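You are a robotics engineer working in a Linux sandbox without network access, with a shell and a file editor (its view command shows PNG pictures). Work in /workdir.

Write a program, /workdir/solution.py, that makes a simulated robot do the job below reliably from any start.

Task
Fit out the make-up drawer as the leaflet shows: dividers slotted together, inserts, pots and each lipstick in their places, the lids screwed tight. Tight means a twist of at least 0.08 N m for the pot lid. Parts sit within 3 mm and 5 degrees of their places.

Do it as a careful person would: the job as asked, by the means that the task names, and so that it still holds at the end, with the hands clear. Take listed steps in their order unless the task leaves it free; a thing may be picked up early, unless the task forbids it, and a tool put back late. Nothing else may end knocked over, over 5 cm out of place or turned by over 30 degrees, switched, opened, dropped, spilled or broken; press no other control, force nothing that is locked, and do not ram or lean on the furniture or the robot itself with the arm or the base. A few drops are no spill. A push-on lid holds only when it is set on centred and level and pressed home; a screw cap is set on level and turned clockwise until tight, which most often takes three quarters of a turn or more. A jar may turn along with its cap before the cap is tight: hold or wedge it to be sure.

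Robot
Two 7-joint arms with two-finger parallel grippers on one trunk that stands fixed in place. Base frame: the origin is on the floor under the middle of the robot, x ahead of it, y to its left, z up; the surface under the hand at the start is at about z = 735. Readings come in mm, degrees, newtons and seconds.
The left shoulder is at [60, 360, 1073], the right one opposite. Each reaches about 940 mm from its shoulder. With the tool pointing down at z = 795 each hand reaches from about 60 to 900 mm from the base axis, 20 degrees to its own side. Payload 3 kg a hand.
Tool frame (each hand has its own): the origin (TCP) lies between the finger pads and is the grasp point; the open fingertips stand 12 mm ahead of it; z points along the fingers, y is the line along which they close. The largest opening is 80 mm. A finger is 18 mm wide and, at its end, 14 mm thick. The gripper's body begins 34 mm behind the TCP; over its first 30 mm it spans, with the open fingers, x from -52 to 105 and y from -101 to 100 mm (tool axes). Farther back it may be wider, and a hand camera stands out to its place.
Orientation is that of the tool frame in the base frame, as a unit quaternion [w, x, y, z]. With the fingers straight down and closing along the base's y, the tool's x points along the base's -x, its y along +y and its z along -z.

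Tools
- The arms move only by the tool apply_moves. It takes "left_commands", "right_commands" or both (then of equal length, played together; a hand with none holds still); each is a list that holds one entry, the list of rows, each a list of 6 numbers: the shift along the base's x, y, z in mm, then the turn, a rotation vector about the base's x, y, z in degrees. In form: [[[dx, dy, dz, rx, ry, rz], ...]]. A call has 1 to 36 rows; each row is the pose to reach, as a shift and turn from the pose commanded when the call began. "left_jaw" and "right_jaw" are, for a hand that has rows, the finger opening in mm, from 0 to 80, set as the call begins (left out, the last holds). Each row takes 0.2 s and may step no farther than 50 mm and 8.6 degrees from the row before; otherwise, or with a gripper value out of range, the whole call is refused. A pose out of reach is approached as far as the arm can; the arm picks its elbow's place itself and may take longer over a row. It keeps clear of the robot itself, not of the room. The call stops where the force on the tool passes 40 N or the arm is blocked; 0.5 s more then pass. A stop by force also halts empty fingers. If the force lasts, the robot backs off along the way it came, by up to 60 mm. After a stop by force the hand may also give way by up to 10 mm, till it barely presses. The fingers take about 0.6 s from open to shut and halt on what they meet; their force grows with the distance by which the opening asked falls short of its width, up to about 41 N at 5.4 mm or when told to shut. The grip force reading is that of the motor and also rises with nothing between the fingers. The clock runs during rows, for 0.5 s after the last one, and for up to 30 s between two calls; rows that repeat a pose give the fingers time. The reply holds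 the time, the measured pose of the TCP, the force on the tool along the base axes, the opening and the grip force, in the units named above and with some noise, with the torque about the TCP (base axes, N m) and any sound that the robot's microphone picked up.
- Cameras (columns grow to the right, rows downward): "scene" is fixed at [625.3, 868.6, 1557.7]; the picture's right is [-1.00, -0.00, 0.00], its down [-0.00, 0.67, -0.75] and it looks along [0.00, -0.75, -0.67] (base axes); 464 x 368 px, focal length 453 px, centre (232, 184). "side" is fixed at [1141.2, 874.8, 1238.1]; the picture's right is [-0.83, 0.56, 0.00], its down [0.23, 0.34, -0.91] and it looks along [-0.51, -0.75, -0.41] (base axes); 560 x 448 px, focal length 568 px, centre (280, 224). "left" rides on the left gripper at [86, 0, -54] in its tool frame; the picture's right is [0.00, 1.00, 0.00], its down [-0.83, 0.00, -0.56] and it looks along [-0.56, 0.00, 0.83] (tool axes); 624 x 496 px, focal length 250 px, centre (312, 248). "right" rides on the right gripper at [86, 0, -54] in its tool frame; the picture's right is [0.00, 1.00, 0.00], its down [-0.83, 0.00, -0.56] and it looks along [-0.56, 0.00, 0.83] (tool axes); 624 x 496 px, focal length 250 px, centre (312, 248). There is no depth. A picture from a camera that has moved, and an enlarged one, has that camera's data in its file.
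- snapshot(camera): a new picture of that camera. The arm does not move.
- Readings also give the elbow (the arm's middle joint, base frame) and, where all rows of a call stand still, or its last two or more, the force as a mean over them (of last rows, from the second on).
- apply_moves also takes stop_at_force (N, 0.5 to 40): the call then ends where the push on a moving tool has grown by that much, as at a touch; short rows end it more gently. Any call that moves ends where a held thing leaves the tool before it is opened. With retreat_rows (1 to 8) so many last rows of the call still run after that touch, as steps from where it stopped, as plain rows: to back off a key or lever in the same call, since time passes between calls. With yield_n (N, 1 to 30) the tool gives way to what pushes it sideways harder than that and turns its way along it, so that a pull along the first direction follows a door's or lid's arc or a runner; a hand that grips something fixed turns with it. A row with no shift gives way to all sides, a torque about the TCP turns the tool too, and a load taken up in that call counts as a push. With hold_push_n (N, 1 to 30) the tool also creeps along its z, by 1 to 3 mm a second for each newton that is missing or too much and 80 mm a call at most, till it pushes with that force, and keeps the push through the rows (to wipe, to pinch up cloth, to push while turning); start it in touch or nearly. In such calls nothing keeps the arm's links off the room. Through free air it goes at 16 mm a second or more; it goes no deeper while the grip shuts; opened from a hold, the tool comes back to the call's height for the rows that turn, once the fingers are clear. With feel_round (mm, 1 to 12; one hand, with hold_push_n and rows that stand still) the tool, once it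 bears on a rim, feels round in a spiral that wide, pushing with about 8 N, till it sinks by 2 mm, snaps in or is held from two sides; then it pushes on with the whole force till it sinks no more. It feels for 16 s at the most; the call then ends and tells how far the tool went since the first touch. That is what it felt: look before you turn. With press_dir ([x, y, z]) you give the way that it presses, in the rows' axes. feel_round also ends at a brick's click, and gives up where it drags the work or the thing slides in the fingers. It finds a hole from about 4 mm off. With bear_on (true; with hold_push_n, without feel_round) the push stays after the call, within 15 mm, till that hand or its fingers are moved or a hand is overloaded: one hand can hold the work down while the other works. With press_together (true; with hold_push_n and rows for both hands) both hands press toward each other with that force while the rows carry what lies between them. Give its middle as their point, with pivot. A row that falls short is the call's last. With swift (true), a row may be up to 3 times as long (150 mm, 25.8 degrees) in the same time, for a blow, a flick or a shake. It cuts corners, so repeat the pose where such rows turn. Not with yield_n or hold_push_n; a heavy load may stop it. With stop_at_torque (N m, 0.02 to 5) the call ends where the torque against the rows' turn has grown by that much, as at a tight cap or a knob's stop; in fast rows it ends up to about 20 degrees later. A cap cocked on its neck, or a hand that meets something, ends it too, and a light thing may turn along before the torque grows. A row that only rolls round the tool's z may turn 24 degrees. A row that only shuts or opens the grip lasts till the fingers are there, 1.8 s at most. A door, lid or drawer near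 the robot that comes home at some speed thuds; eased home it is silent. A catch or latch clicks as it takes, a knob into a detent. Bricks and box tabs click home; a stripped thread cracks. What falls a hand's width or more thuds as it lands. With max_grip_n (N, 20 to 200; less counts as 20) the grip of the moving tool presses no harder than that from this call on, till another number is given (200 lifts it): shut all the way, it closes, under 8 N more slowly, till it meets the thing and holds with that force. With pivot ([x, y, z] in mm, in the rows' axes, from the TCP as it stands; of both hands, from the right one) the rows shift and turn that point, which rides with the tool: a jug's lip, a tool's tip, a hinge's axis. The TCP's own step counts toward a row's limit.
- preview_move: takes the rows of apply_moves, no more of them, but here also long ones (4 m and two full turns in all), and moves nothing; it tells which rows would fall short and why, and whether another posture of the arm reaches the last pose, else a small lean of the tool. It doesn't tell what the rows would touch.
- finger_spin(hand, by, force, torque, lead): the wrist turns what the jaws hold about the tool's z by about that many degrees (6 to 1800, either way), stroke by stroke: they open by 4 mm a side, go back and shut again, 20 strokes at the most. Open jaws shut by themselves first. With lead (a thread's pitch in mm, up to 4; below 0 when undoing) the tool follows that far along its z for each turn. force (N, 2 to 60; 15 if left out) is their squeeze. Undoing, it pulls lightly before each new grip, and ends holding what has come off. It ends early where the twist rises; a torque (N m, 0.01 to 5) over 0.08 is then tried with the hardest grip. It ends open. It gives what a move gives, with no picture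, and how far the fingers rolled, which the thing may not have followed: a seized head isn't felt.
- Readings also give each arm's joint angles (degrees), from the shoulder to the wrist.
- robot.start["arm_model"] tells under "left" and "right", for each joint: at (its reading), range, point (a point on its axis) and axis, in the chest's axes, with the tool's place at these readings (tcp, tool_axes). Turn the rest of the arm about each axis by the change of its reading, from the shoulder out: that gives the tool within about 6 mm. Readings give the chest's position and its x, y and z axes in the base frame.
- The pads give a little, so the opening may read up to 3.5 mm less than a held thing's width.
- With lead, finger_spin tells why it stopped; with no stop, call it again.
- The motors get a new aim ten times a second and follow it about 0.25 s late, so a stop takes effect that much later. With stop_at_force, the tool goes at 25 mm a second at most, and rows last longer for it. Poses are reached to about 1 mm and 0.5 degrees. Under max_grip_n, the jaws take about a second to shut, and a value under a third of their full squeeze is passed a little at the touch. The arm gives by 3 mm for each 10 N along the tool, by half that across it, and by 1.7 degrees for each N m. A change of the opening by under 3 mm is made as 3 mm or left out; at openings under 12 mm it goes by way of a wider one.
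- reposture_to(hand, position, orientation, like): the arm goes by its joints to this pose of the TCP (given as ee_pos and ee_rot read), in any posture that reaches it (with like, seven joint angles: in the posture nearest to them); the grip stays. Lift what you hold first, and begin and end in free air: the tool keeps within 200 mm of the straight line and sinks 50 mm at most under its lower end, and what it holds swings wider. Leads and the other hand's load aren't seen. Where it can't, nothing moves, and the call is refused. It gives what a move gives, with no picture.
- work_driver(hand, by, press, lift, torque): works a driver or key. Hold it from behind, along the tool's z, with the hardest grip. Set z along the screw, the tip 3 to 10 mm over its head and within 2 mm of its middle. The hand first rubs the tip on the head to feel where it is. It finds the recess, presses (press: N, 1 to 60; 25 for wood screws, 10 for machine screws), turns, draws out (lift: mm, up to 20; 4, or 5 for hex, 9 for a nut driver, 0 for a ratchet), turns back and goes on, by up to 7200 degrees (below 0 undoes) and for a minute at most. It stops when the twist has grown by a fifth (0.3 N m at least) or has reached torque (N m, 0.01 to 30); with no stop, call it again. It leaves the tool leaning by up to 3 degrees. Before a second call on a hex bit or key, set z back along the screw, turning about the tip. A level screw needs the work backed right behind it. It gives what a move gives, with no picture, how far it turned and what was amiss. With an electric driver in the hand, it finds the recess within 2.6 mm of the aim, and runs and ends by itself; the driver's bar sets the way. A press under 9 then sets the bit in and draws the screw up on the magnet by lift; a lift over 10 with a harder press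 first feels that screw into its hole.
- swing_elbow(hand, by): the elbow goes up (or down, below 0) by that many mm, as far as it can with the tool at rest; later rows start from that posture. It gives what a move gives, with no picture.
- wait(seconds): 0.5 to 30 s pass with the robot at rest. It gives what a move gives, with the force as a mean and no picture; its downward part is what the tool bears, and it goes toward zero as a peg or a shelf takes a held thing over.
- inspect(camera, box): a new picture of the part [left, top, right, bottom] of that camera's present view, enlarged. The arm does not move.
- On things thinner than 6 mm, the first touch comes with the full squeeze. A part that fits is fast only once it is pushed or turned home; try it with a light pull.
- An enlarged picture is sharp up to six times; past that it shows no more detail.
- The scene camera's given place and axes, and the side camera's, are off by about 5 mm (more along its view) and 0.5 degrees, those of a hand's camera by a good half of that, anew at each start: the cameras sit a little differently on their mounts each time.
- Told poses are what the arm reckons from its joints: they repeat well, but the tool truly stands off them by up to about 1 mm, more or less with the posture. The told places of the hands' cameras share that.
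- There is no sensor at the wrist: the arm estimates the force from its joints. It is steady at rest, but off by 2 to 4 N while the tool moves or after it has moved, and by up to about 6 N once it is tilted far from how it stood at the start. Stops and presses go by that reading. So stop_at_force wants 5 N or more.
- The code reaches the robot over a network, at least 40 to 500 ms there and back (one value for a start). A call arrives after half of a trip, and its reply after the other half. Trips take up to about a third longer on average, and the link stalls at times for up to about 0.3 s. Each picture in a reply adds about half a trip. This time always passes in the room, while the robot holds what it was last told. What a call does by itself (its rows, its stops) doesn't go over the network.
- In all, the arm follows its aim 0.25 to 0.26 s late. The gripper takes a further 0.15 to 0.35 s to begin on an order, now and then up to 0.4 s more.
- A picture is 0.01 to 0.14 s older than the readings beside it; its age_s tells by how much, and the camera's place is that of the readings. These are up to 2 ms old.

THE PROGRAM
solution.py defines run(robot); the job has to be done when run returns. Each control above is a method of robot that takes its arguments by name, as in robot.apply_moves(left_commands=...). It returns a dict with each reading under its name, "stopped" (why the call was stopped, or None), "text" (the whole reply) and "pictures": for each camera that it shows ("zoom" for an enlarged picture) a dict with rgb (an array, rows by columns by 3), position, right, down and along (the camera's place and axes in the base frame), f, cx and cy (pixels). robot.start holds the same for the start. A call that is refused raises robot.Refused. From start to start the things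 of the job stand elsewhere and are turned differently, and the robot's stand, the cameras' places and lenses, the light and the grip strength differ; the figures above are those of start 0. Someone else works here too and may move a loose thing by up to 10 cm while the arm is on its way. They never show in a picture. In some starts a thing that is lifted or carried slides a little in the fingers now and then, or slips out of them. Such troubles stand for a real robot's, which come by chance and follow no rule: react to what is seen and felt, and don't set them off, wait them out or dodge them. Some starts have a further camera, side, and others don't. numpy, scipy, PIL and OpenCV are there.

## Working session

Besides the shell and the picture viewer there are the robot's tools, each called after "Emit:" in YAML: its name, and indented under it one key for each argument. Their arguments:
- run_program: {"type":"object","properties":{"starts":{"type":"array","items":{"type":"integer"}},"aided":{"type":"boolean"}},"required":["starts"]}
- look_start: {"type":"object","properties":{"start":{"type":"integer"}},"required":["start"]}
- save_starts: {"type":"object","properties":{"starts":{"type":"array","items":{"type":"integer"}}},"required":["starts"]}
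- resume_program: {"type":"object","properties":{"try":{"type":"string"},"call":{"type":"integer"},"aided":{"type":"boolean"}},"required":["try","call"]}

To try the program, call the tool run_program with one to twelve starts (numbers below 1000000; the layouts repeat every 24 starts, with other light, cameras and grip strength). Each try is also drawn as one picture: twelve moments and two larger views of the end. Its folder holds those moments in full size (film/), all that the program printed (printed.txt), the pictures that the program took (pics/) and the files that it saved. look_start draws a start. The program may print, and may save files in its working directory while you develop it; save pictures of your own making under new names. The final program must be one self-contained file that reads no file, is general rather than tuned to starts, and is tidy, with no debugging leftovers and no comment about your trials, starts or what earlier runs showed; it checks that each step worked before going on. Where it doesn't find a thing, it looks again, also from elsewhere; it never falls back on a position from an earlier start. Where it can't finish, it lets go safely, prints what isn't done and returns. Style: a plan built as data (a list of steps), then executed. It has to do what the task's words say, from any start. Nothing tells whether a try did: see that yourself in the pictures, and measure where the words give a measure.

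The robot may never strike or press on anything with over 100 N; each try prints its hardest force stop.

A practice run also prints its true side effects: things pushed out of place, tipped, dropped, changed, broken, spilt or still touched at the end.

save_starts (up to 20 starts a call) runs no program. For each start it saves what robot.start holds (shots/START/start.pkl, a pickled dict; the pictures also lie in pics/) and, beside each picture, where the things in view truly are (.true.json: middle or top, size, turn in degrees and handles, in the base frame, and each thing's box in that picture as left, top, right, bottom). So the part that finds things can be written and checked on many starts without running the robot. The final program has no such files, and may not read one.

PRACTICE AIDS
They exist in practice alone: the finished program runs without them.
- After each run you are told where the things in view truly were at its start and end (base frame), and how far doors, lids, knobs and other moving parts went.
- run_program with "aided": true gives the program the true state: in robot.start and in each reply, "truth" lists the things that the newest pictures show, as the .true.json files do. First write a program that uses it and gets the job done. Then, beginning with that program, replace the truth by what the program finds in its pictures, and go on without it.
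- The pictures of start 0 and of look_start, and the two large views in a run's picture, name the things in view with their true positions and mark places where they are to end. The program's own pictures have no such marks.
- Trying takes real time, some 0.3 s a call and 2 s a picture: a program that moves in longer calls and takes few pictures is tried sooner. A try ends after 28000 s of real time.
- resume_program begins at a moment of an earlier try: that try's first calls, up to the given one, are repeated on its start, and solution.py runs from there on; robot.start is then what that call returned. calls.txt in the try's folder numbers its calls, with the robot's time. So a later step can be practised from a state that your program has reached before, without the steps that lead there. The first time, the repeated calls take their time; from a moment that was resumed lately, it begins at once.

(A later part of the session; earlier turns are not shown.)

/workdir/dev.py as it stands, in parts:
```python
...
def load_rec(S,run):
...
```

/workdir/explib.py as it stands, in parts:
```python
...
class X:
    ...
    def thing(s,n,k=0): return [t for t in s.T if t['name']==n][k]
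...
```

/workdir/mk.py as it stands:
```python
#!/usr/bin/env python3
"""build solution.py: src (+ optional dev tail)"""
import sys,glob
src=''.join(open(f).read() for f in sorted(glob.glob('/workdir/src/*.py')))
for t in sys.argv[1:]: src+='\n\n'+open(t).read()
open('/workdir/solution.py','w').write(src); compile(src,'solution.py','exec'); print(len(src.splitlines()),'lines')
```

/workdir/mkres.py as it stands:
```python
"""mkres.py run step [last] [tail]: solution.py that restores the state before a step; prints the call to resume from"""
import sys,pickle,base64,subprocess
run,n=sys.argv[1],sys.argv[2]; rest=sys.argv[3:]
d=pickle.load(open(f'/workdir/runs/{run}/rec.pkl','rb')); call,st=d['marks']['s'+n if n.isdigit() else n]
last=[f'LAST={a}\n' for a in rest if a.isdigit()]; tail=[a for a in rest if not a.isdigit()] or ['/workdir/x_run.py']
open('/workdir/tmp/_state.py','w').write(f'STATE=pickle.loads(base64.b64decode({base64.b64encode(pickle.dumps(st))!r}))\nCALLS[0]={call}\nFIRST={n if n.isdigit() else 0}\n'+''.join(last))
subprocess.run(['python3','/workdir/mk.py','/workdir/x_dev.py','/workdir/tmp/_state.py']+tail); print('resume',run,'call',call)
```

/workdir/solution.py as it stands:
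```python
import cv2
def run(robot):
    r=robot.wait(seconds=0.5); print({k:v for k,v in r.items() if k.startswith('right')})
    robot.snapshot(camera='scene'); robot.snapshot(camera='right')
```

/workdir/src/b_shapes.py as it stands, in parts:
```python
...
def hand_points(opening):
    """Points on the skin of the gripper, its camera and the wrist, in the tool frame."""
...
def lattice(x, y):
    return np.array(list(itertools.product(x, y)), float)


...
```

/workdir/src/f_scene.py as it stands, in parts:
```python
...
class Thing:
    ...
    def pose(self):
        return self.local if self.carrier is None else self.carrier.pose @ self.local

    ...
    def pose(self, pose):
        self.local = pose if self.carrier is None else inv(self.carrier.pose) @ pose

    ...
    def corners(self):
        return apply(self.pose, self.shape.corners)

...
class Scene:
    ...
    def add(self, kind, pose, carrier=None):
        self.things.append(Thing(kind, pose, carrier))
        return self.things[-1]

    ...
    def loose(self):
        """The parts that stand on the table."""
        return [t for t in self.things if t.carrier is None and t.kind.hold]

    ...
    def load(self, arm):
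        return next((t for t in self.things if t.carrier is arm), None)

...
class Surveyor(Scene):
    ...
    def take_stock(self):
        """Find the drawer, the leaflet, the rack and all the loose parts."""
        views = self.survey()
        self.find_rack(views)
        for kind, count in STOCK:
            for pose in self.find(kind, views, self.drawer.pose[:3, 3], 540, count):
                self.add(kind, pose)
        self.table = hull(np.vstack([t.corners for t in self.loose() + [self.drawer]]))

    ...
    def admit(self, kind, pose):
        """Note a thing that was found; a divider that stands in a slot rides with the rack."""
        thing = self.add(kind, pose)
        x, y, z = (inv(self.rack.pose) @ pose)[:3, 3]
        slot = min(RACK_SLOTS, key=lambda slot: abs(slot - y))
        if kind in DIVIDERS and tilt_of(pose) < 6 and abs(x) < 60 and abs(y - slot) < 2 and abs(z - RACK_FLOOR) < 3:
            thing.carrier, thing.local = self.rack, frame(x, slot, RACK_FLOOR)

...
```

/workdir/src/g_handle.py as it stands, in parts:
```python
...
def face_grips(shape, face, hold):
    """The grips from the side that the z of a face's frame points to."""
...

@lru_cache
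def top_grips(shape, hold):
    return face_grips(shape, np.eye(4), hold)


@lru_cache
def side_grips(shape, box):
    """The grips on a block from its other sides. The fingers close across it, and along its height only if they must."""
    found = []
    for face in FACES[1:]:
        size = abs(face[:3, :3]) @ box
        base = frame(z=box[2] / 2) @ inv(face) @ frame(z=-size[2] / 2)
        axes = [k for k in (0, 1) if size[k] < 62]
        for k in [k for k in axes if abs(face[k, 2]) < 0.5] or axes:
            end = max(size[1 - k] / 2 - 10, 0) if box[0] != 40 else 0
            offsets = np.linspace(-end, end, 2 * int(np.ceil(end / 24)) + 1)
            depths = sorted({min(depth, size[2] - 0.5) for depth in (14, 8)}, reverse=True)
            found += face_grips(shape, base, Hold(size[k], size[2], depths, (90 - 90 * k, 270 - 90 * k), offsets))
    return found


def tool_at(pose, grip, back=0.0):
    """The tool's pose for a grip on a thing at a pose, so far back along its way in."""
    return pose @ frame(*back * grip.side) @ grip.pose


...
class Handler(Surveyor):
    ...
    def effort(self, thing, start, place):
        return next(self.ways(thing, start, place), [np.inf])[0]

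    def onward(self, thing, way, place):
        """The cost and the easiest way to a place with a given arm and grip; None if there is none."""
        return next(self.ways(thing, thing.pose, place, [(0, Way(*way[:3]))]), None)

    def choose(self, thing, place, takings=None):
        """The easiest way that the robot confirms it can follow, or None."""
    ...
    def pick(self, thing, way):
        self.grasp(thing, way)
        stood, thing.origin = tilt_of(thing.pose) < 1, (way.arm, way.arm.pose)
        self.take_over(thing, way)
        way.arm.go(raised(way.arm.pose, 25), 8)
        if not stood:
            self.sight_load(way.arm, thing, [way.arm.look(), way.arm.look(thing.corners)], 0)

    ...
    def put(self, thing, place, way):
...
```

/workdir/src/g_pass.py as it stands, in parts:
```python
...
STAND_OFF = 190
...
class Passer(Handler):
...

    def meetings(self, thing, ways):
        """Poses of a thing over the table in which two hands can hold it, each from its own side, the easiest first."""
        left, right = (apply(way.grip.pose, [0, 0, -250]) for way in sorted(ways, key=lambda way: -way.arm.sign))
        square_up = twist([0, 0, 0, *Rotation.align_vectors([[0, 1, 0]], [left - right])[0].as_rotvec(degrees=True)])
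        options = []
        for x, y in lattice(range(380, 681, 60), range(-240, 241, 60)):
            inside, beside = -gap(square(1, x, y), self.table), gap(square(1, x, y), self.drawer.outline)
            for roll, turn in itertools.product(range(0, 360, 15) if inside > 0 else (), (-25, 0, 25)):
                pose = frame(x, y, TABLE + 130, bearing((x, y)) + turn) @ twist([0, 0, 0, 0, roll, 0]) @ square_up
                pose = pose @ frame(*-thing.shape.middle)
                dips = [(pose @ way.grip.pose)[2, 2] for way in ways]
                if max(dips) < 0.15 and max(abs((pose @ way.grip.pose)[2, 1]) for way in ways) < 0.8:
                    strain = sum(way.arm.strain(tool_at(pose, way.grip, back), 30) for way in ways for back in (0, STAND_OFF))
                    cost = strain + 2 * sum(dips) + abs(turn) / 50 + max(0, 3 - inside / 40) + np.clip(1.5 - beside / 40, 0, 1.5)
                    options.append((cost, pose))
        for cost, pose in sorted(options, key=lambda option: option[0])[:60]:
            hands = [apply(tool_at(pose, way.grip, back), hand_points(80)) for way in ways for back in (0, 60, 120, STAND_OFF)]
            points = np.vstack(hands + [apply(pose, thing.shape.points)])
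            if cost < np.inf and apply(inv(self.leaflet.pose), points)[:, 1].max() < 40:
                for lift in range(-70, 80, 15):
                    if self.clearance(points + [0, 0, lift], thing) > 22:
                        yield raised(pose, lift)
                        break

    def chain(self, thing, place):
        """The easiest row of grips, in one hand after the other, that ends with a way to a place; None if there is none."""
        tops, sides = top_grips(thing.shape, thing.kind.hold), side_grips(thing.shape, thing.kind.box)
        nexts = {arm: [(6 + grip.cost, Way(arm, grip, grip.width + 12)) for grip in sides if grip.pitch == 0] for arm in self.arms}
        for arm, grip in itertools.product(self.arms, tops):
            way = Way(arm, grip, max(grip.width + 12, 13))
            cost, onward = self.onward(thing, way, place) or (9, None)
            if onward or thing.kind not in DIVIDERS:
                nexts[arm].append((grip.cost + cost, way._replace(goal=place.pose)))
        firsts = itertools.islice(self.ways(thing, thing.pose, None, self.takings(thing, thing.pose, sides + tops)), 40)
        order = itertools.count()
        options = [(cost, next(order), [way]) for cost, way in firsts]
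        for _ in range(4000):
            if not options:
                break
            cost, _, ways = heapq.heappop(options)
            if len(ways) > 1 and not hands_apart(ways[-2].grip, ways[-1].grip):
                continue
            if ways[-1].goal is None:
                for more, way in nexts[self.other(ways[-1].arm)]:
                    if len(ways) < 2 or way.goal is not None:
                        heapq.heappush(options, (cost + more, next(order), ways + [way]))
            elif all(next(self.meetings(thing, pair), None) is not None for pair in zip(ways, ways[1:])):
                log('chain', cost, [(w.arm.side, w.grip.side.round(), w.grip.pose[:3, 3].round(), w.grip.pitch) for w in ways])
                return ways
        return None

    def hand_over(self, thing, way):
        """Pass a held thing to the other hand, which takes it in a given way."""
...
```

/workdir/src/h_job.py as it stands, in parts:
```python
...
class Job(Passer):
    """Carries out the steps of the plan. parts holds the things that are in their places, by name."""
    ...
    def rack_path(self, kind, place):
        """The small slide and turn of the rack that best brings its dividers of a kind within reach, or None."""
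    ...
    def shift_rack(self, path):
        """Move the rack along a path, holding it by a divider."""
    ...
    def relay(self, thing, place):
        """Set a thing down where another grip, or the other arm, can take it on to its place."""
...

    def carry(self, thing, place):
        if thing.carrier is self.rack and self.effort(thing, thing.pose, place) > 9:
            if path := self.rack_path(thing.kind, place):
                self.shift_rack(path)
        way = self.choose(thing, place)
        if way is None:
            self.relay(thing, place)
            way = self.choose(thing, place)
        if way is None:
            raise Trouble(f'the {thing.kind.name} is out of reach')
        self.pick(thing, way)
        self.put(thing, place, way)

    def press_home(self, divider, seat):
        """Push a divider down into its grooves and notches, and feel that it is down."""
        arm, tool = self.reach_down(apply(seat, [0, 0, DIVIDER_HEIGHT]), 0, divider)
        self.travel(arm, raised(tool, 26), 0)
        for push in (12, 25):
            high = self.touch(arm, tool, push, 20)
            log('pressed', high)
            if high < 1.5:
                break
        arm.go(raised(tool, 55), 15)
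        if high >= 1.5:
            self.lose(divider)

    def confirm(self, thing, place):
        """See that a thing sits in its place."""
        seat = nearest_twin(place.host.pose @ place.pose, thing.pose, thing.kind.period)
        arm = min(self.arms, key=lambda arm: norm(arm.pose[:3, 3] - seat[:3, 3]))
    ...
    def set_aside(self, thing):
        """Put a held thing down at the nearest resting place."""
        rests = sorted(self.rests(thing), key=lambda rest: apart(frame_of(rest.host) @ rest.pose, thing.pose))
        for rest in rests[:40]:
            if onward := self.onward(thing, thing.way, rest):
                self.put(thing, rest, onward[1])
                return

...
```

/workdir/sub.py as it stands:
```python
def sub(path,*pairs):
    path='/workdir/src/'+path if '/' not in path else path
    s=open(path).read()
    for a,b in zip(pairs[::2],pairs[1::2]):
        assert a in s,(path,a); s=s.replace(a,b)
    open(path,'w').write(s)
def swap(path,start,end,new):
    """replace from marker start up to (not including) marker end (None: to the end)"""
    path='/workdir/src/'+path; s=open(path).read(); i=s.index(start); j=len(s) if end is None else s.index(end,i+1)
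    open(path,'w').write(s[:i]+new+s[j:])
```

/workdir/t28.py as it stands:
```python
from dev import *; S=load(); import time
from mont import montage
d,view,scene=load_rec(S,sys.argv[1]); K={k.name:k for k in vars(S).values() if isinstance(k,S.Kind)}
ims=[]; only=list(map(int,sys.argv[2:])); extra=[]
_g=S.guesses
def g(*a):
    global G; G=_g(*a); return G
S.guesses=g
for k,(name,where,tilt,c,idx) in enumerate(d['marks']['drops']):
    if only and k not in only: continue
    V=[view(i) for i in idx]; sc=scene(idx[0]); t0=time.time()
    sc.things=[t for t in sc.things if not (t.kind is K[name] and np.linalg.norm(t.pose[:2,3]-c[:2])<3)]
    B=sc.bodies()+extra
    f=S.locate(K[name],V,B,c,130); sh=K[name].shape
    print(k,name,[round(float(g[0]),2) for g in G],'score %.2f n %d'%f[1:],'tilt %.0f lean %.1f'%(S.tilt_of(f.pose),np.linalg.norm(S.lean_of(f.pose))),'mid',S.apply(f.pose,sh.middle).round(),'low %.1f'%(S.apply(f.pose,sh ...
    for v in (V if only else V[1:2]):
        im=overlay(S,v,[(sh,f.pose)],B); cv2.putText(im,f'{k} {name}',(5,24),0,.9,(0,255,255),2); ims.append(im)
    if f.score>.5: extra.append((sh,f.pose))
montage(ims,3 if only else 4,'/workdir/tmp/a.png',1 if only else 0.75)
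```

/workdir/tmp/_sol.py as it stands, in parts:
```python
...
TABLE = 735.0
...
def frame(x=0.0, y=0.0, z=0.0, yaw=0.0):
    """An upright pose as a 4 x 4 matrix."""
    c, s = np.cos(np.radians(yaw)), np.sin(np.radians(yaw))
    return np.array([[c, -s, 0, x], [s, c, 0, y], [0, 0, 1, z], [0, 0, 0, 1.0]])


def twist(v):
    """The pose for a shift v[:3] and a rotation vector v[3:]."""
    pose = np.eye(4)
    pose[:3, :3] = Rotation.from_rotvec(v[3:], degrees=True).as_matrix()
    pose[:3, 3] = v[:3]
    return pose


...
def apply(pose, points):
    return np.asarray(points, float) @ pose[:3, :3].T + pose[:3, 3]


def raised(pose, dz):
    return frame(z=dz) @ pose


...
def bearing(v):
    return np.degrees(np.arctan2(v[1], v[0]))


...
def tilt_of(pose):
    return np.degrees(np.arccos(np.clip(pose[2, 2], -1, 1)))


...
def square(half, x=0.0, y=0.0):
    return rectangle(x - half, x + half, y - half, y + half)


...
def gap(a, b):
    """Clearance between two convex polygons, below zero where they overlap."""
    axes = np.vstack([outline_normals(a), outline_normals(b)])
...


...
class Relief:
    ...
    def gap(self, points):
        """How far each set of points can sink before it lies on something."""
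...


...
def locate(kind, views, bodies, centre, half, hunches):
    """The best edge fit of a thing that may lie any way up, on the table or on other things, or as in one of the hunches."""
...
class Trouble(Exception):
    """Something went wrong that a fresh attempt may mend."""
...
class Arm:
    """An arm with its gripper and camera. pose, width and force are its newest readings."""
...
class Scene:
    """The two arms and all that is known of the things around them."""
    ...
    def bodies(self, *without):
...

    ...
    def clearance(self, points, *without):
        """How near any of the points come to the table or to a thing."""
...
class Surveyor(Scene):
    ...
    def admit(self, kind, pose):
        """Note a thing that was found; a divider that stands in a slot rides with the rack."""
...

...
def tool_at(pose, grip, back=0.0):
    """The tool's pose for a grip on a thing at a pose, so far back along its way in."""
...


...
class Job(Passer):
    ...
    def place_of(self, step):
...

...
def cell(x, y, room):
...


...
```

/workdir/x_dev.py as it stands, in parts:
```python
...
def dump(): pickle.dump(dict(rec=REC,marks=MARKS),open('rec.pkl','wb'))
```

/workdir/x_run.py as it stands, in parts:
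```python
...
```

```bash
cd /workdir && cp -r src tmp/src_v5 && python3 - <<'EOF'
from sub import *
swap('g_handle.py','@lru_cache\ndef side_grips','def tool_at','''@lru_cache
def side_grips(shape, box, period):
    """The grips on a block from its other sides. The fingers close across it; a plate they also take aslant, by its edges."""
    found, plate = [], box[1] < 6
    aslant = [face @ twist([0, 0, 0, roll, 0, 0]) for face in FACES[2:4] for roll in (-32, -16, 16, 32)]
    for face in FACES[1:] + aslant * plate:
        size = abs(face[:3, :3]) @ box
        base = frame(z=box[2] / 2) @ inv(face) @ frame(z=-size[2] / 2)
        axes = [k for k in (0, 1) if size[k] < 62]
        for k in [k for k in axes if abs(face[k, 2]) < 0.5] or axes:
            end = size[1 - k] / 2 - 10
            hold = Hold(size[k], size[2], (14, 8), (90 - 90 * k, 270 - 90 * k), np.linspace(-end, end, 2 * int(end / 24 + 0.9) + 1))
            if plate and size[k] > 6:
                hold = hold._replace(depths=(size[2] + 4, size[2] - 0.5))
            elif not period:
                hold = hold._replace(offsets=(0,), **(dict(headings=ANY) if face is FACES[1] else dict(depths=(26,))))
            found += face_grips(shape, base, hold)
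    return found


''')
sub('g_pass.py','side_grips(thing.shape, thing.kind.box)','side_grips(thing.shape, thing.kind.box, thing.kind.period)',
'''            elif all(next(self.meetings(thing, pair), None) is not None for pair in zip(ways, ways[1:])):
''','''            elif all(next(self.meetings(thing, pair), None) is not None for pair in zip(ways, ways[1:])):
                if not self.choose(thing, None, [(0, ways[0])]):
                    continue
''')
sub('f_scene.py','''        thing = self.add(kind, pose)
        x, y, z''','''        thing = self.add(kind, pose if kind.period else pose @ frame(yaw=bearing(pose[2])))
        x, y, z''',
"self.loose() + [self.drawer]]))","self.loose() + [self.drawer, self.rack]]))")
swap('h_job.py','    def carry(self','    def press_home','''    def carry(self, thing, place):
        if thing.carrier is self.rack and self.effort(thing, thing.pose, place) > 9:
            if path := self.rack_path(thing.kind, place):
                self.shift_rack(path)
        way = self.choose(thing, place)
        if way is None:
            if tilt_of(thing.pose) < 20:
                self.relay(thing, place)
            elif way := self.turn_over(thing, place):
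                return self.put(thing, place, way)
            way = self.choose(thing, place)
        if way is None:
            raise Trouble(f'the {thing.kind.name} is out of reach')
        self.pick(thing, way)
        self.put(thing, place, way)

    def turn_over(self, thing, place):
        """Get a thing that has fallen over into a grip from above. Gives the way on to its place, or sets it down upright."""
        ways = self.chain(thing, place)
        if ways is None:
            raise Trouble(f'the fingers cannot get at the {thing.kind.name}')
        self.pick(thing, ways[0])
        for way in ways[1:]:
            self.hand_over(thing, way)
        if onward := self.onward(thing, thing.way, place):
            return onward[1]
        return self.set_aside(thing)

''')
EOF
sed -i 's/S.locate(K\[name\],V,B,c,130)/S.locate(K[name],V,B,c,130,[])/' t28.py
cat > x_slip.py <<'EOF'
# emulated slips: SLIPS = {step: [rows until the jaws let go, ...]}
ARMED=[]
_play=Arm.play
def play(self,poses,jaw=None,**o):
    held=SCENE[0] and SCENE[0].load(self)
    if held and ARMED and not o and jaw is None and tilt_of(held.pose)<5:
        n=ARMED[0]
        if len(poses)<=n: ARMED[0]-=len(poses)
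        else:
            ARMED.pop(0); poses=list(poses)
            if n: _play(self,poses[:n])
            log('EMULATED SLIP',held.kind.name,'at height',held.corners[:,2].min()-TABLE)
            try: _play(self,(poses[n:]+poses[-1:]*3)[:3],self.width+6)
            finally: raise Trouble('emulated slip')
    return _play(self,poses,jaw,**o)
Arm.play=play
_attempt=Job.attempt
def attempt(self,step):
    n=[i for i,s in enumerate(PLAN) if s is step][0]
    if n in SLIPS: ARMED[:]=SLIPS.pop(n)
    _attempt(self,step)
Job.attempt=attempt
EOF
python3 t28.py 039_start32
```

```text
0 short divider [0.37, 0.37, 0.36, 0.36, 0.14, 0.14] score 0.86 n 270 tilt 140 lean 40.4 mid [844. 233. 758.] low 10.2 3.6
1 short divider [0.0, 0.0, 0.0, 0.0, 0.0, 0.0] score 0.00 n 0 tilt 0 lean 0.0 mid [ 0. -0. 14.] low -735.0 3.2
2 short divider [0.49, 0.48, 0.37, 0.16, 0.0, 0.0] score 0.56 n 722 tilt 71 lean 19.3 mid [858. 210. 775.] low 33.7 4.1
3 red lipstick [1.92, 1.91, 1.91, 1.9, 1.9, 1.9] score 0.82 n 450 tilt 90 lean 0.0 mid [341.  -3. 743.] low 0.0 3.7
4 black lipstick [1.49, 1.49, 1.48, 1.48, 1.48, 1.47] score 0.76 n 468 tilt 90 lean 0.0 mid [479. -93. 743.] low -0.0 3.2
5 blue lipstick [0.92, 0.91, 0.9, 0.9, 0.9, 0.84] score 0.80 n 401 tilt 0 lean 0.0 mid [608.  34. 766.] low 6.0 2.9
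6 pot [1.58, 1.58, 1.58, 1.58, 1.4, 1.35] score 0.81 n 535 tilt 90 lean 0.0 mid [361. -23. 762.] low 0.0 3.4
7 pot [1.57, 1.57, 1.57, 1.47, 1.32, 1.3] score 0.91 n 588 tilt 141 lean 39.2 mid [664.  17. 764.] low 5.2 3.1
8 lid [2.3, 2.29, 2.28, 2.28, 2.28, 2.28] score 0.83 n 339 tilt 180 lean 0.0 mid [535. 164. 742.] low 0.0 3.6
9 lid [2.12, 2.11, 2.11, 2.1, 2.1, 1.91] score 0.61 n 345 tilt 180 lean 0.0 mid [673.  75. 752.] low 10.0 3.1
10 pin caddy [2.81, 2.81, 2.8, 2.6, 2.59, 2.55] score 0.81 n 935 tilt 1 lean 1.2 mid [ 563. -141.  755.] low 0.8 3.4
11 lipstick stand [0.96, 0.92, 0.91, 0.9, 0.87, 0.8] score 0.82 n 1181 tilt 0 lean 0.0 mid [ 663. -212.  755.] low 0.0 10.2
12 ring pad [1.62, 1.6, 1.59, 1.44, 1.35, 1.35] score 0.59 n 563 tilt 31 lean 30.8 mid [686. -37. 776.] low 4.5 4.2
13 lid [2.06, 2.06, 2.06, 2.06, 2.05, 2.03] score 0.80 n 336 tilt 180 lean 0.0 mid [459. 126. 742.] low 0.0 3.4
14 pot [1.9, 1.88, 1.88, 1.88, 1.88, 1.87] score 0.94 n 367 tilt 180 lean 0.0 mid [ 533. -100.  753.] low -0.0 4.0
15 orange lipstick [1.37, 1.36, 1.36, 1.36, 1.36, 1.35] score 0.84 n 451 tilt 90 lean 0.0 mid [395.  16. 743.] low 0.0 3.6
```

```bash
cd /workdir && cat > t30.py <<'EOF'
"""offline chain on located drops"""
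from dev import *; S=load(); import time
d,view,scene=load_rec(S,sys.argv[1]); K={k.name:k for k in vars(S).values() if isinstance(k,S.Kind)}
only=list(map(int,sys.argv[2:]))
S.Arm.reaches=lambda s,w: True; S.Scene.park=lambda s,a: None
cache=f'tmp/loc_{sys.argv[1]}.pkl'; C=pickle.load(open(cache,'rb')) if os.path.exists(cache) else {}
for k,(name,where,tilt,c,idx) in enumerate(d['marks']['drops']):
    if only and k not in only: continue
    sc=scene(idx[0])
    sc.things=[t for t in sc.things if not (t.kind is K[name] and np.linalg.norm(t.pose[:2,3]-c[:2])<3)]
    if k not in C: C[k]=tuple(S.locate(K[name],[view(i) for i in idx],sc.bodies(),c,130,[])); pickle.dump(C,open(cache,'wb'))
    if C[k][1]<.55: continue
    for a in sc.arms: a.pose=a.parking
    sc.admit(K[name],C[k][0]); t=sc.things[-1]
    step=[s for s in S.PLAN if s.kind is K[name]][0]; pl=step.place
    if pl.host!='drawer': pl=S.cell(-96,64,.5)
    pl=pl._replace(host=sc.drawer); t0=time.time()
    print('---',k,name,'tilt',round(S.tilt_of(t.pose)))
    w=sc.choose(t,pl)
    if w is None: w=sc.chain(t,pl)
    print('  ->',w is not None,round(time.time()-t0,1),'s',flush=True)
EOF
python3 t30.py 039_start32
```

```text
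--- 0 short divider tilt 140
way short divider left cost 0.0 at [-89.11  -5.49  10.57] pitch 28 stretch [657] 30.87 None None
chain 19.75 [('left', array([ 0., -1., -1.]), array([-89.,  -5.,  11.]), 28), ('right', array([1., 0., 0.]), array([96., -0., 14.]), 0), ('left', array([0., 0., 1.]), array([-12.,   0.,  23.]), 0)]
  -> True 4.7 s
--- 1 short divider tilt 41
way short divider left cost 0.0 at [89.11 -5.49 17.43] pitch 30 stretch [657] 34.87 None None
chain 17.54 [('left', array([ 0., -1.,  1.]), array([89., -5., 17.]), 28), ('right', array([-1.,  0.,  0.]), array([-96.,   0.,  14.]), 0), ('left', array([0., 0., 1.]), array([12., -0., 23.]), 0)]
  -> True 0.9 s
--- 3 red lipstick tilt 90
way red lipstick right cost 0.0 at [7.81 0.   9.35] pitch -7 stretch [409] 26.0 None None
chain 7.22 [('right', array([1., 0., 0.]), array([8., 0., 9.]), -7), ('left', array([0., 0., 1.]), array([-1.,  0., 46.]), 21)]
  -> True 2.8 s
--- 4 black lipstick tilt 90
way black lipstick right cost 0.0 at [ 0.   6.8 10. ] pitch 0 stretch [431] 26.0 None None
chain 7.26 [('right', array([0., 1., 0.]), array([ 0.,  7., 10.]), 0), ('left', array([0., 0., 1.]), array([-0., -1., 46.]), 28)]
  -> True 2.3 s
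--- 5 blue lipstick tilt 0
way blue lipstick left cost 3.49 at [ 0.    0.34 44.31] pitch 7 stretch [538, 687] 30 24 0.0
  -> True 0.0 s
--- 6 pot tilt 90
way pot right cost 0.0 at [25.8 -0.  13. ] pitch 0 stretch [367] 69.0 None None
chain 3.99 [('right', array([1., 0., 0.]), array([26., -0., 13.]), 0), ('left', array([0., 0., 1.]), array([ 1., -1., 41.]), 7)]
  -> True 0.7 s
--- 7 pot tilt 141
way pot right cost 0.0 at [-0.   0.   1.7] pitch -39 stretch [658] 69.0 None None
chain 7.9 [('right', array([ 0.,  0., -1.]), array([-0.,  0.,  2.]), 0), ('left', array([0., 0., 1.]), array([ 1., -1., 41.]), -7)]
  -> True 0.9 s
--- 8 lid tilt 180
way lid right cost 0.0 at [0.  0.  1.7] pitch 0 stretch [630] 45.0 None None
chain 6.76 [('right', array([ 0.,  0., -1.]), array([0., 0., 2.]), 0), ('left', array([0., 0., 1.]), array([ 5., -5., 17.]), 14)]
  -> True 8.2 s
--- 9 lid tilt 180
way lid right cost 0.0 at [0.  0.  1.7] pitch 0 stretch [672] 54.0 None None
chain 5.21 [('right', array([ 0.,  0., -1.]), array([0., 0., 2.]), 0), ('left', array([0., 0., 1.]), array([-0., -6., 17.]), 14)]
  -> True 7.3 s
--- 10 pin caddy tilt 1
way pin caddy left cost 1.42 at [-0.  -0.  32.3] pitch 1 stretch [632, 569] 71 65 0.0
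  -> True 0.0 s
--- 11 lipstick stand tilt 0
way lipstick stand right cost 5.44 at [-0.   -0.4  31.31] pitch 7 stretch [538, 704] 71 65 0.0
  -> True 0.0 s
--- 12 ring pad tilt 165
way ring pad right cost 0.0 at [-0.   0.   1.7] pitch 14 stretch [628] 71.0 None None
chain 2.47 [('right', array([ 0.,  0., -1.]), array([-0.,  0.,  2.]), 0), ('left', array([0., 0., 1.]), array([-0.,  0., 28.]), 0)]
  -> True 0.6 s
--- 13 lid tilt 180
way lid right cost 0.0 at [0.  0.  1.7] pitch 0 stretch [630] 45.0 None None
chain 6.81 [('right', array([ 0.,  0., -1.]), array([0., 0., 2.]), 0), ('left', array([0., 0., 1.]), array([ 5., -5., 17.]), 14)]
  -> True 6.6 s
--- 14 pot tilt 180
way pot right cost 0.0 at [-0.   0.   1.7] pitch 0 stretch [462] 69.0 None None
chain 3.88 [('right', array([ 0.,  0., -1.]), array([-0.,  0.,  2.]), 0), ('left', array([0., 0., 1.]), array([ 1., -1., 41.]), 7)]
  -> True 0.6 s
--- 15 orange lipstick tilt 90
way orange lipstick right cost 0.0 at [-0.   -7.81 10.65] pitch -7 stretch [426] 26.0 None None
chain 6.15 [('right', array([ 0., -1.,  0.]), array([-0., -8., 11.]), -7), ('left', array([0., 0., 1.]), array([ 0.,  0., 44.]), 7)]
  -> True 1.5 s
```

```bash
cd /workdir && echo "SLIPS={9:[8],10:[11],11:[6],12:[14],13:[9],14:[13],17:[8]}" > tmp/slips.py && python3 mkres.py 037_start26 9 18 tmp/slips.py x_slip.py x_run.py; grep -E "STEP" runs/037_start26/log.txt | cut -c1-80 | head -24
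```

```text
[2/0] #### STEP 0 drawer survey_table 1
[78/22] #### STEP 1 back long divider fit_in 59
[128/40] #### STEP 2 front long divider fit_in 108
[241/101] #### STEP 2 front long divider fit_in 202
[246/102] #### STEP 2 front long divider fit_in 204
[246/102] #### STEP 2 front long divider fit_in 204
[246/102] #### STEP 2 front long divider fit_in 204
Traceback (most recent call last):
  File "/workdir/mkres.py", line 4, in <module>
    d=pickle.load(open(f'/workdir/runs/{run}/rec.pkl','rb')); call,st=d['marks']['s'+n if n.isdigit() else n]
                                                                      ~~~~~~~~~~^^^^^^^^^^^^^^^^^^^^^^^^^^^^^
KeyError: 's9'
```

```bash
cd /workdir && printf "SLIPS={9:[8],10:[11],11:[6],12:[14],13:[9],14:[13],17:[8]}\nLAST=18\n" > tmp/slips.py && python3 mk.py x_dev.py tmp/slips.py x_slip.py x_run.py
```

```text
2211 lines
```

Emit:
run_program:
  starts: [26]

```text
start 26: the program ran to its end; ended at 1135 s after 813 calls; force stops 0; side effects: none; picture: runs/041_start26/film.png
truly, at the start (base frame, mm): make-up drawer middle [559.0, -492.0, 769.0], turned -176.0 degrees; long divider middle [901.0, -555.0, 759.0], turned -100.0 degrees; long divider middle [867.0, -549.0, 759.0], turned -100.0 degrees; short divider middle [832.0, -543.0, 759.0], turned -100.0 degrees; short divider middle [798.0, -536.0, 759.0], turned -100.0 degrees; short divider middle [763.0, -530.0, 759.0], turned -100.0 degrees; lipstick stand middle [324.0, -757.0, 755.0], turned 103.0 degrees; ring pad middle [329.0, -494.0, 755.0], turned 82.0 degrees; pin caddy middle [345.0, -379.0, 754.0], turned -167.0 degrees; red lipstick middle [486.0, -302.0, 760.0], turned -73.0 degrees; orange lipstick middle [564.0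, -292.0, 760.0], turned 84.0 degrees; black lipstick middle [344.0, -616.0, 760.0], turned 115.0 degrees; blue lipstick middle [204.0, -254.0, 760.0], turned -83.0 degrees; square pot middle [255.0, -318.0, 753.0], turned 122.0 degrees; square pot middle [264.0, -411.0, 753.0], turned 174.0 degrees; square pot middle [236.0, -486.0, 753.0], turned 179.0 degrees
truly, at the end (base frame, mm): make-up drawer middle [559.0, -495.0, 769.0], turned -176.0 degrees; long divider middle [558.0, -484.0, 755.0], turned 5.0 degrees; long divider middle [563.0, -548.0, 755.0], turned 4.0 degrees; short divider middle [496.0, -521.0, 755.0], turned -86.0 degrees; short divider middle [624.0, -511.0, 755.0], turned -86.0 degrees; short divider middle [560.0, -516.0, 755.0], turned -86.0 degrees; lipstick stand middle [595.0, -578.0, 761.0], turned -176.0 degrees; ring pad middle [530.0, -518.0, 761.0], turned 4.0 degrees; pin caddy middle [588.0, -450.0, 760.0], turned -86.0 degrees; red lipstick middle [500.0, -276.0, 743.0], turned -29.0 degrees; orange lipstick middle [581.0, -566.0, 772.0], turned 94.0 degrees; black lipstick middle [609.0, -591.0, 778.0], turned 94.0 degrees; blue lipstick middle [352.0, -390.0, 743.0], turned -50.0 degrees; square pot middle [461.0, -461.0, 759.0], turned 95.0 degrees; square pot middle [651.0, -444.0, 759.0], turned -175.0 degrees; square pot middle [470.0, -586.0, 759.0], turned -175.0 degrees
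red lipstick: emulated slip
red lipstick: the fingers cannot get at the red lipstick
red lipstick: the fingers cannot get at the red lipstick
red lipstick: the fingers cannot get at the red lipstick
red lipstick: the fingers cannot get at the red lipstick
orange lipstick: emulated slip
black lipstick: emulated slip
blue lipstick: emulated slip
blue lipstick: the fingers cannot get at the blue lipstick
blue lipstick: the fingers cannot get at the blue lipstick
blue lipstick: the fingers cannot get at the blue lipstick
blue lipstick: the fingers cannot get at the blue lipstick
back left pot: emulated slip
back right pot: emulated slip
front right pot: something slipped out of the right hand
back left lid: emulated slip
left [9, 12] calls 813 pics 308 time 691
```

```bash
cd /workdir; sed -n '/STEP 9 /,$p' runs/041_start26/log.txt | grep -E "STEP|TROUBLE|stopped|SLID|RETRY|way |sought|chain|meeting|offered|elbow|UNWIND|LET GO|EMUL|check" | cut -c1-220 | head -90
```

```text
[419/171] #### STEP 9 red lipstick fit_in 337
[420/171] way red lipstick right cost 0.09 at [-0.  -0.  43.3] pitch 0 stretch [352, 501] 30 24 0.
[429/174] EMULATED SLIP red lipstick at height 68.58
[430/174] TROUBLE red lipstick emulated slip
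[432/174] LET GO red lipstick [ 485.41 -301.     84.5 ]
[433/174] #### STEP 9 red lipstick fit_in 345
[442/177] sought red lipstick 0.72 460 tilt 90 lean 0 [14.31 26.26  8.11] in drawer [  40.9  -240.56    8.36] in rack [-326.83 -226.72    5.7 ]
[442/177] TROUBLE red lipstick the fingers cannot get at the red lipstick
[442/177] #### STEP 9 red lipstick fit_in 361
[442/177] TROUBLE red lipstick the fingers cannot get at the red lipstick
[442/177] #### STEP 9 red lipstick fit_in 368
[442/177] TROUBLE red lipstick the fingers cannot get at the red lipstick
[442/177] #### STEP 9 red lipstick fit_in 376
[442/177] TROUBLE red lipstick the fingers cannot get at the red lipstick
[442/177] #### STEP 10 orange lipstick fit_in 383
[443/177] way orange lipstick right cost 0.26 at [-0.  -0.  43.3] pitch 0 stretch [429, 477] 30 24 0.
[453/180] EMULATED SLIP orange lipstick at height 83.95
[454/180] TROUBLE orange lipstick emulated slip
[456/180] LET GO orange lipstick [ 572.13 -425.1    83.39]
[457/180] #### STEP 10 orange lipstick fit_in 396
[466/183] sought orange lipstick 0.82 447 tilt 0 lean 0 [-5.09 84.94 24.81] in drawer [ -21.23 -170.25   25.04] in rack [-246.99 -177.59   22.8 ]
[467/183] way orange lipstick right cost 0.21 at [-0.  -0.  43.3] pitch 0 stretch [428, 477] 30 24 0.
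[495/196] check orange lipstick [ 0.03 -0.05 -0.36 -0.02  0.   -0.13] 0.85 136
[495/196] #### STEP 11 black lipstick fit_in 423
[496/196] way black lipstick right cost 0.25 at [-0.  -0.  43.3] pitch 0 stretch [306, 512] 30 24 0.
[504/199] EMULATED SLIP black lipstick at height 24.7
[505/199] TROUBLE black lipstick emulated slip
[507/199] LET GO black lipstick [ 344.2 -614.7   67.8]
[508/199] #### STEP 11 black lipstick fit_in 430
[518/202] sought black lipstick 0.73 477 tilt 0 lean 0 [-0.9  -1.84 24.8 ] in drawer [223.34  88.22  24.56] in rack [ -34.32 -462.77   22.78]
[519/202] way black lipstick right cost 0.27 at [-0.   0.  43.3] pitch 0 stretch [307, 512] 30 24 0.
[552/219] check black lipstick [-0.35  0.67 -0.56 -0.07  0.02 -0.04] 0.94 134
[552/219] #### STEP 12 blue lipstick fit_in 459
[553/219] way blue lipstick right cost 11.62 at [ 1.31  0.   46.09] pitch -28 stretch [200, 584] 30 24 14.
[555/219] elbow right [ -78.1 -210.  1327.9] [ -76.9 -210.1 1329.1]
[564/222] EMULATED SLIP blue lipstick at height 84.56
[565/222] TROUBLE blue lipstick emulated slip
[567/222] LET GO blue lipstick [ 410.19 -435.86   84.  ]
[568/222] #### STEP 12 blue lipstick fit_in 468
[571/222] elbow right [   6.9 -139.9 1309. ] [ -47.1 -259.  1365.1]
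[578/225] sought blue lipstick 0.71 470 tilt 90 lean 0 [-58.17  46.89   8.11] in drawer [ 197.1  -138.03    7.03] in rack [-252.45 -398.01    5.5 ]
[578/225] TROUBLE blue lipstick the fingers cannot get at the blue lipstick
[578/225] #### STEP 12 blue lipstick fit_in 484
[578/225] TROUBLE blue lipstick the fingers cannot get at the blue lipstick
[578/225] #### STEP 12 blue lipstick fit_in 493
[578/225] TROUBLE blue lipstick the fingers cannot get at the blue lipstick
[578/225] #### STEP 12 blue lipstick fit_in 502
[578/225] TROUBLE blue lipstick the fingers cannot get at the blue lipstick
[578/225] #### STEP 13 back left pot fit_in 511
[579/225] way pot right cost 3.78 at [-0.  -0.  39.8] pitch 0 stretch [241, 554] 47 36. 0.
[588/228] EMULATED SLIP pot at height 83.77
[589/228] TROUBLE back left pot emulated slip
[591/228] LET GO pot [ 284.21 -574.48   84.  ]
[592/228] #### STEP 13 back left pot fit_in 525
[601/231] sought pot 0.83 716 tilt 0 lean 0 [-1.27 -0.73 18.  ] in drawer [280.04  42.27  17.18] in rack [ -89.29 -511.     15.65]
[602/231] way pot right cost 3.86 at [-0.   0.  39.8] pitch 0 stretch [240, 554] 47 36. 0.
[627/242] check pot [-0.29  0.93  0.19  0.    0.07  0.11] 0.95 258
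[627/242] #### STEP 14 back right pot fit_in 555
[628/242] way pot right cost 8.78 at [-2.67 -2.67 42.59] pitch -28 stretch [249, 494] 47 41 14.
[638/245] EMULATED SLIP pot at height 69.06
[639/245] TROUBLE back right pot emulated slip
[641/245] LET GO pot [ 423.8  -561.26   71.19]
[642/245] #### STEP 14 back right pot fit_in 565
[651/248] sought pot 0.83 748 tilt 0 lean 0 [-77.14  29.45  18.  ] in drawer [215.46   1.22  16.69] in rack [-115.6  -438.56   15.75]
[652/248] way pot right cost 2.46 at [ 0.   0.  39.8] pitch 0 stretch [262, 390] 47 36. 0.
[676/259] check pot [-0.03 -0.47  0.09  0.08 -0.11  0.25] 0.95 206
[676/259] #### STEP 15 front left pot fit_in 592
[677/259] way pot right cost 9.89 at [-2.67 -2.67 42.59] pitch -28 stretch [230, 608] 47 41 14.
[679/259] elbow right [ 119.9 -222.  1363.1] [  95.  -293.8 1391. ]
[703/270] check pot [ 0.16  0.05  0.21 -0.02 -0.02  0.03] 0.9 384
[703/270] #### STEP 16 front right pot fit_in 611
[704/270] way pot right cost 9.7 at [ 2.67 -2.67 42.59] pitch -28 stretch [226, 432] 47 41 12.
[712/273]    stopped: stopped in row 6 (right hand): the held thing left the tool; the commanded pose is now the measured one
[712/273] TROUBLE front right pot something slipped out of the right hand
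[714/273] LET GO pot [ 253.87 -316.39   24.41]
[715/273] #### STEP 16 front right pot fit_in 619
[725/273] elbow right [ -90. -635. 1166.] [-124.1 -376.8 1342.1]
[726/274] sought pot 0.93 218 tilt 2 lean 2 [10.31 -1.66 22.87] in drawer [ 279.82 -219.71   21.5 ] in rack [-342.98 -465.71   19.77]
[727/274] way pot right cost 9.6 at [-2.67 -2.67 42.59] pitch -27 stretch [229, 432] 47 41 12.
[738/279] load SLID [ 0.67  0.8  -0.06  0.56  0.37 -0.01] 0.73 [ 2.26  0.91 -5.04  0.53  2.16  0.12] 0.94 386 30.2
[755/287] check pot [-1.57 -0.86 -1.07  0.15 -0.12  1.06] 0.79 386
[755/287] #### STEP 17 back left lid fit_in 645
[756/287] way lid right cost 2.23 at [-5.74  0.   15.81] pitch 7 stretch [574, 529] 49. 43. 0.
[765/290] EMULATED SLIP lid at height 68.53
[766/290] TROUBLE back left lid emulated slip
[768/290] LET GO lid [ 735.81 -281.44   84.59]
[769/290] #### STEP 17 back left lid fit_in 656
[778/293] sought lid 0.89 219 tilt 0 lean 0 [-1.    0.73  7.3 ] in drawer [-192.33 -218.82    5.42] in rack [-262.98   -0.38    5.72]
[779/293] way lid right cost 2.19 at [-4.06  4.06 15.81] pitch -7 stretch [579, 529] 49. 43. 0.
[811/308] check lid [ 1.41  0.14  1.95 -0.03 -0.02  0.  ] 0.83 142
```

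View /workdir/runs/041_start26/film.png

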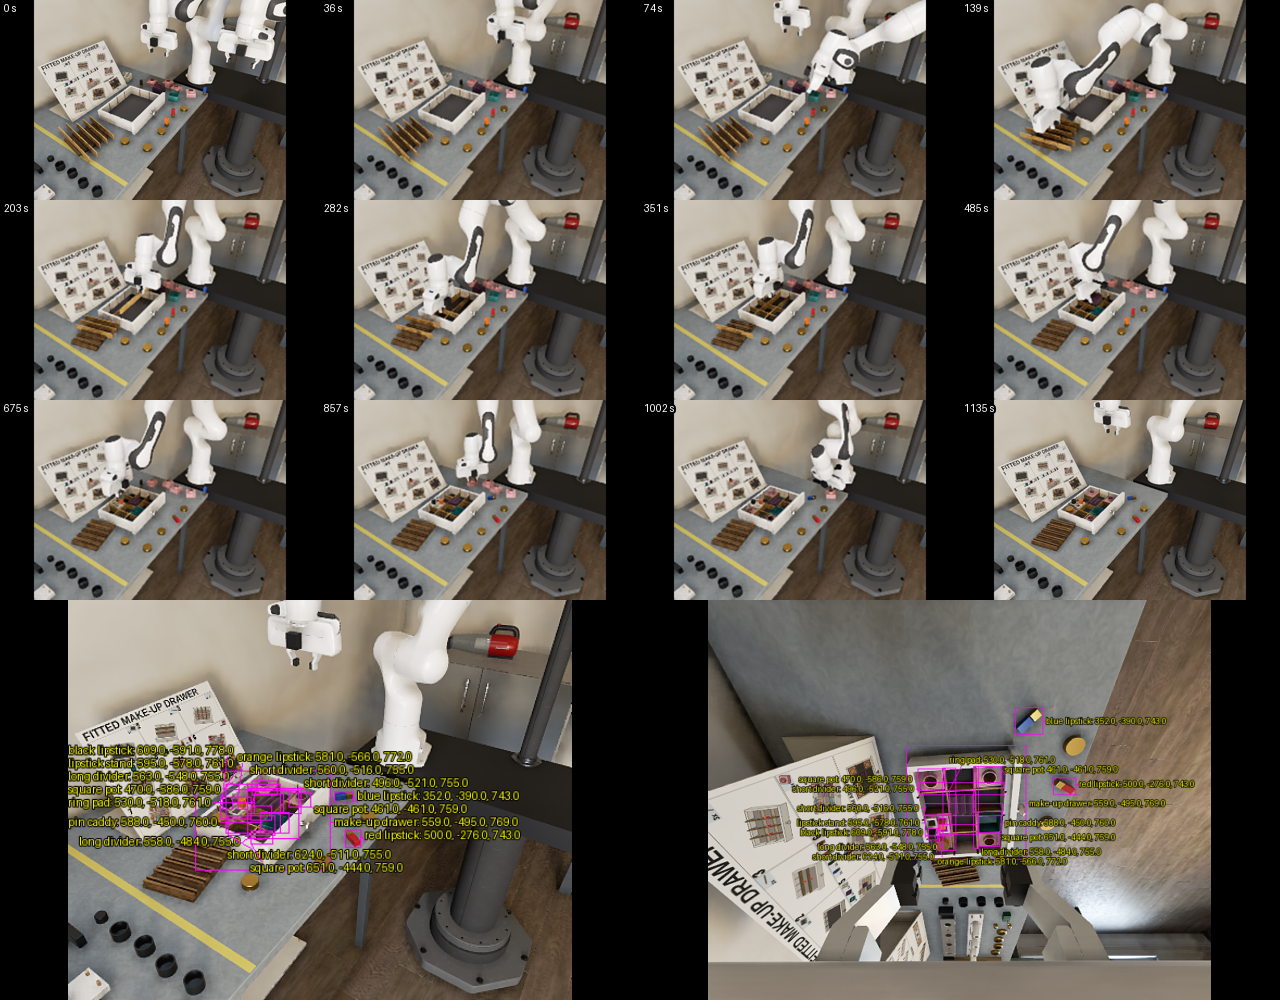

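```bash
cd /workdir && python3 - <<'EOF'
from sub import *
swap('g_pass.py','    def meetings(self','    def chain(','''    def meetings(self, thing, ways):
        """Poses of a thing over the table in which two hands can hold it, each from its own side, the easiest first."""
        left, right = (apply(way.grip.pose, [0, 0, -250]) for way in sorted(ways, key=lambda way: -way.arm.sign))
        square_up = twist([0, 0, 0, *Rotation.align_vectors([[0, 1, 0]], [left - right])[0].as_rotvec(degrees=True)])
        rolled = [twist([0, 0, 0, 0, roll, 0]) @ square_up @ frame(*-thing.shape.middle) for roll in range(0, 360, 15)]
        dips = [np.array([(pose @ way.grip.pose)[2, 1:3] for way in ways]) for pose in rolled]
        rolled = [(pose, dip[:, 1].sum()) for pose, dip in zip(rolled, dips) if abs(dip[:, 0]).max() < 0.8 and dip[:, 1].max() < 0.15]
        options = []
        for x, y in lattice(range(320, 701, 60), range(-480, 481, 60)):
            inside, beside = -gap(square(1, x, y), self.table), gap(square(1, x, y), self.drawer.outline)
            for (pose, dip), turn in itertools.product(rolled * int(inside > 0), range(-45, 46, 15)):
                pose = frame(x, y, TABLE + 130, turn) @ pose
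                strain = sum(way.arm.strain(tool_at(pose, way.grip, back), 30) for way in ways for back in (0, STAND_OFF))
                cost = strain + 2 * dip + abs(turn - bearing((x, y))) / 50 + max(0, 3 - inside / 40) + np.clip(1.5 - beside / 40, 0, 1.5)
                options += [(cost, pose)] * int(cost < np.inf)
        for _, pose in sorted(options, key=lambda option: option[0])[:200]:
            hands = [apply(tool_at(pose, way.grip, back), hand_points(80)) for way in ways for back in (0, 60, 120, STAND_OFF)]
            points = np.vstack(hands + [apply(pose, thing.shape.points)])
            if apply(inv(self.leaflet.pose), points)[:, 1].max() < 40:
                for lift in range(-70, 80, 15):
                    if self.clearance(points + [0, 0, lift], thing) > 22:
                        yield raised(pose, lift)
                        break

''')
EOF
cat > t31.py <<'EOF'
"""offline chain on the state of a picture: t31.py run pic kind"""
from dev import *; S=load(); import time
d,view,scene=load_rec(S,sys.argv[1])
S.Arm.reaches=lambda s,w: True; S.Scene.park=lambda s,a: None
sc=scene(int(sys.argv[2]) if sys.argv[2].isdigit() else sys.argv[2])
for a in sc.arms: a.pose=a.parking
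for t in sc.loose():
    if S.tilt_of(t.pose)>20:
        step=[s for s in S.PLAN if s.kind is t.kind and s.part not in sc.parts][0]; t0=time.time()
        w=sc.chain(t,sc.place_of(step)); print(t.kind.name,w is not None,round(time.time()-t0,1))
        for pair in zip(w or [],(w or [])[1:]):
            p=next(sc.meetings(t,pair)); print('  meet',S.apply(p,t.shape.middle),[((p@x.grip.pose)[:3,2],(p@x.grip.pose)[:3,0]) for x in pair])
EOF
python3 t31.py 041_start26 s13
```

```text
way red lipstick left cost 0.0 at [ 0.   6.8 10. ] pitch 0 stretch [700] 26.0 None None
chain 10.07 [('left', array([0., 1., 0.]), array([ 0.,  7., 10.]), 0), ('right', array([0., 0., 1.]), array([-0., -1., 50.]), 7)]
red lipstick True 3.0
  meet [ 320. -360.  870.] [(array([ 0.37, -0.63, -0.68]), array([ 0.63, -0.37,  0.68])), (array([-0.67,  0.45, -0.59]), array([ 0.29, -0.58, -0.76]))]
way blue lipstick left cost 0.0 at [ 7.81 -0.    9.35] pitch 7 stretch [692] 26.0 None None
chain 7.32 [('left', array([1., 0., 0.]), array([ 8., -0.,  9.]), 7), ('right', array([0., 0., 1.]), array([ 0., -0., 43.]), 0)]
blue lipstick True 2.9
  meet [ 320. -360.  825.] [(array([ 0.3 , -0.66, -0.69]), array([-0.41,  0.56, -0.72])), (array([-0.44,  0.64, -0.63]), array([-0.25,  0.59,  0.77]))]
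```

```bash
cd /workdir && printf "SLIPS={}\nTRIES=3\n" > tmp/slips.py && python3 mkres.py 041_start26 13 13 tmp/slips.py x_slip.py x_run.py
```

```text
2217 lines
resume 041_start26 call 578
```

Emit:
resume_program:
  try: "041_start26"
  call: 578

```text
start 26: the program ran to its end; ended at 1161 s after 433 calls; force stops 0; side effects: none; picture: runs/042_start26/film.png
truly, at the start (base frame, mm): make-up drawer middle [559.0, -492.0, 769.0], turned -176.0 degrees; long divider middle [901.0, -555.0, 759.0], turned -100.0 degrees; long divider middle [867.0, -549.0, 759.0], turned -100.0 degrees; short divider middle [832.0, -543.0, 759.0], turned -100.0 degrees; short divider middle [798.0, -536.0, 759.0], turned -100.0 degrees; short divider middle [763.0, -530.0, 759.0], turned -100.0 degrees; lipstick stand middle [324.0, -757.0, 755.0], turned 103.0 degrees; ring pad middle [329.0, -494.0, 755.0], turned 82.0 degrees; pin caddy middle [345.0, -379.0, 754.0], turned -167.0 degrees; red lipstick middle [486.0, -302.0, 760.0], turned -73.0 degrees; orange lipstick middle [564.0, -292.0, 760.0], turned 84.0 degrees; black lipstick middle [344.0, -616.0, 760.0], turned 115.0 degrees; blue lipstick middle [204.0, -254.0, 760.0], turned -83.0 degrees; square pot middle [255.0, -318.0, 753.0], turned 122.0 degrees; square pot middle [264.0, -411.0, 753.0], turned 174.0 degrees; square pot middle [236.0, -486.0, 753.0], turned 179.0 degrees
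truly, at the end (base frame, mm): make-up drawer middle [558.0, -492.0, 769.0], turned -176.0 degrees; long divider middle [557.0, -481.0, 755.0], turned 4.0 degrees; long divider middle [562.0, -545.0, 755.0], turned 4.0 degrees; short divider middle [496.0, -517.0, 755.0], turned -86.0 degrees; short divider middle [623.0, -508.0, 755.0], turned -86.0 degrees; short divider middle [559.0, -513.0, 755.0], turned -86.0 degrees; lipstick stand middle [597.0, -576.0, 761.0], turned -176.0 degrees; ring pad middle [528.0, -516.0, 761.0], turned 4.0 degrees; pin caddy middle [587.0, -448.0, 760.0], turned -86.0 degrees; red lipstick middle [609.0, -561.0, 772.0], turned -175.0 degrees; orange lipstick middle [582.0, -564.0, 772.0], turned 94.0 degrees; black lipstick middle [612.0, -588.0, 778.0], turned 95.0 degrees; blue lipstick middle [584.0, -590.0, 778.0], turned -175.0 degrees; square pot middle [253.0, -316.0, 753.0], turned 122.0 degrees; square pot middle [263.0, -414.0, 753.0], turned 172.0 degrees; square pot middle [236.0, -486.0, 753.0], turned 179.0 degrees
red lipstick: the left arm fell short
red lipstick: row 1 steps farther than a row can; nothing moved
left [] calls 1011 pics 58 time 308
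```

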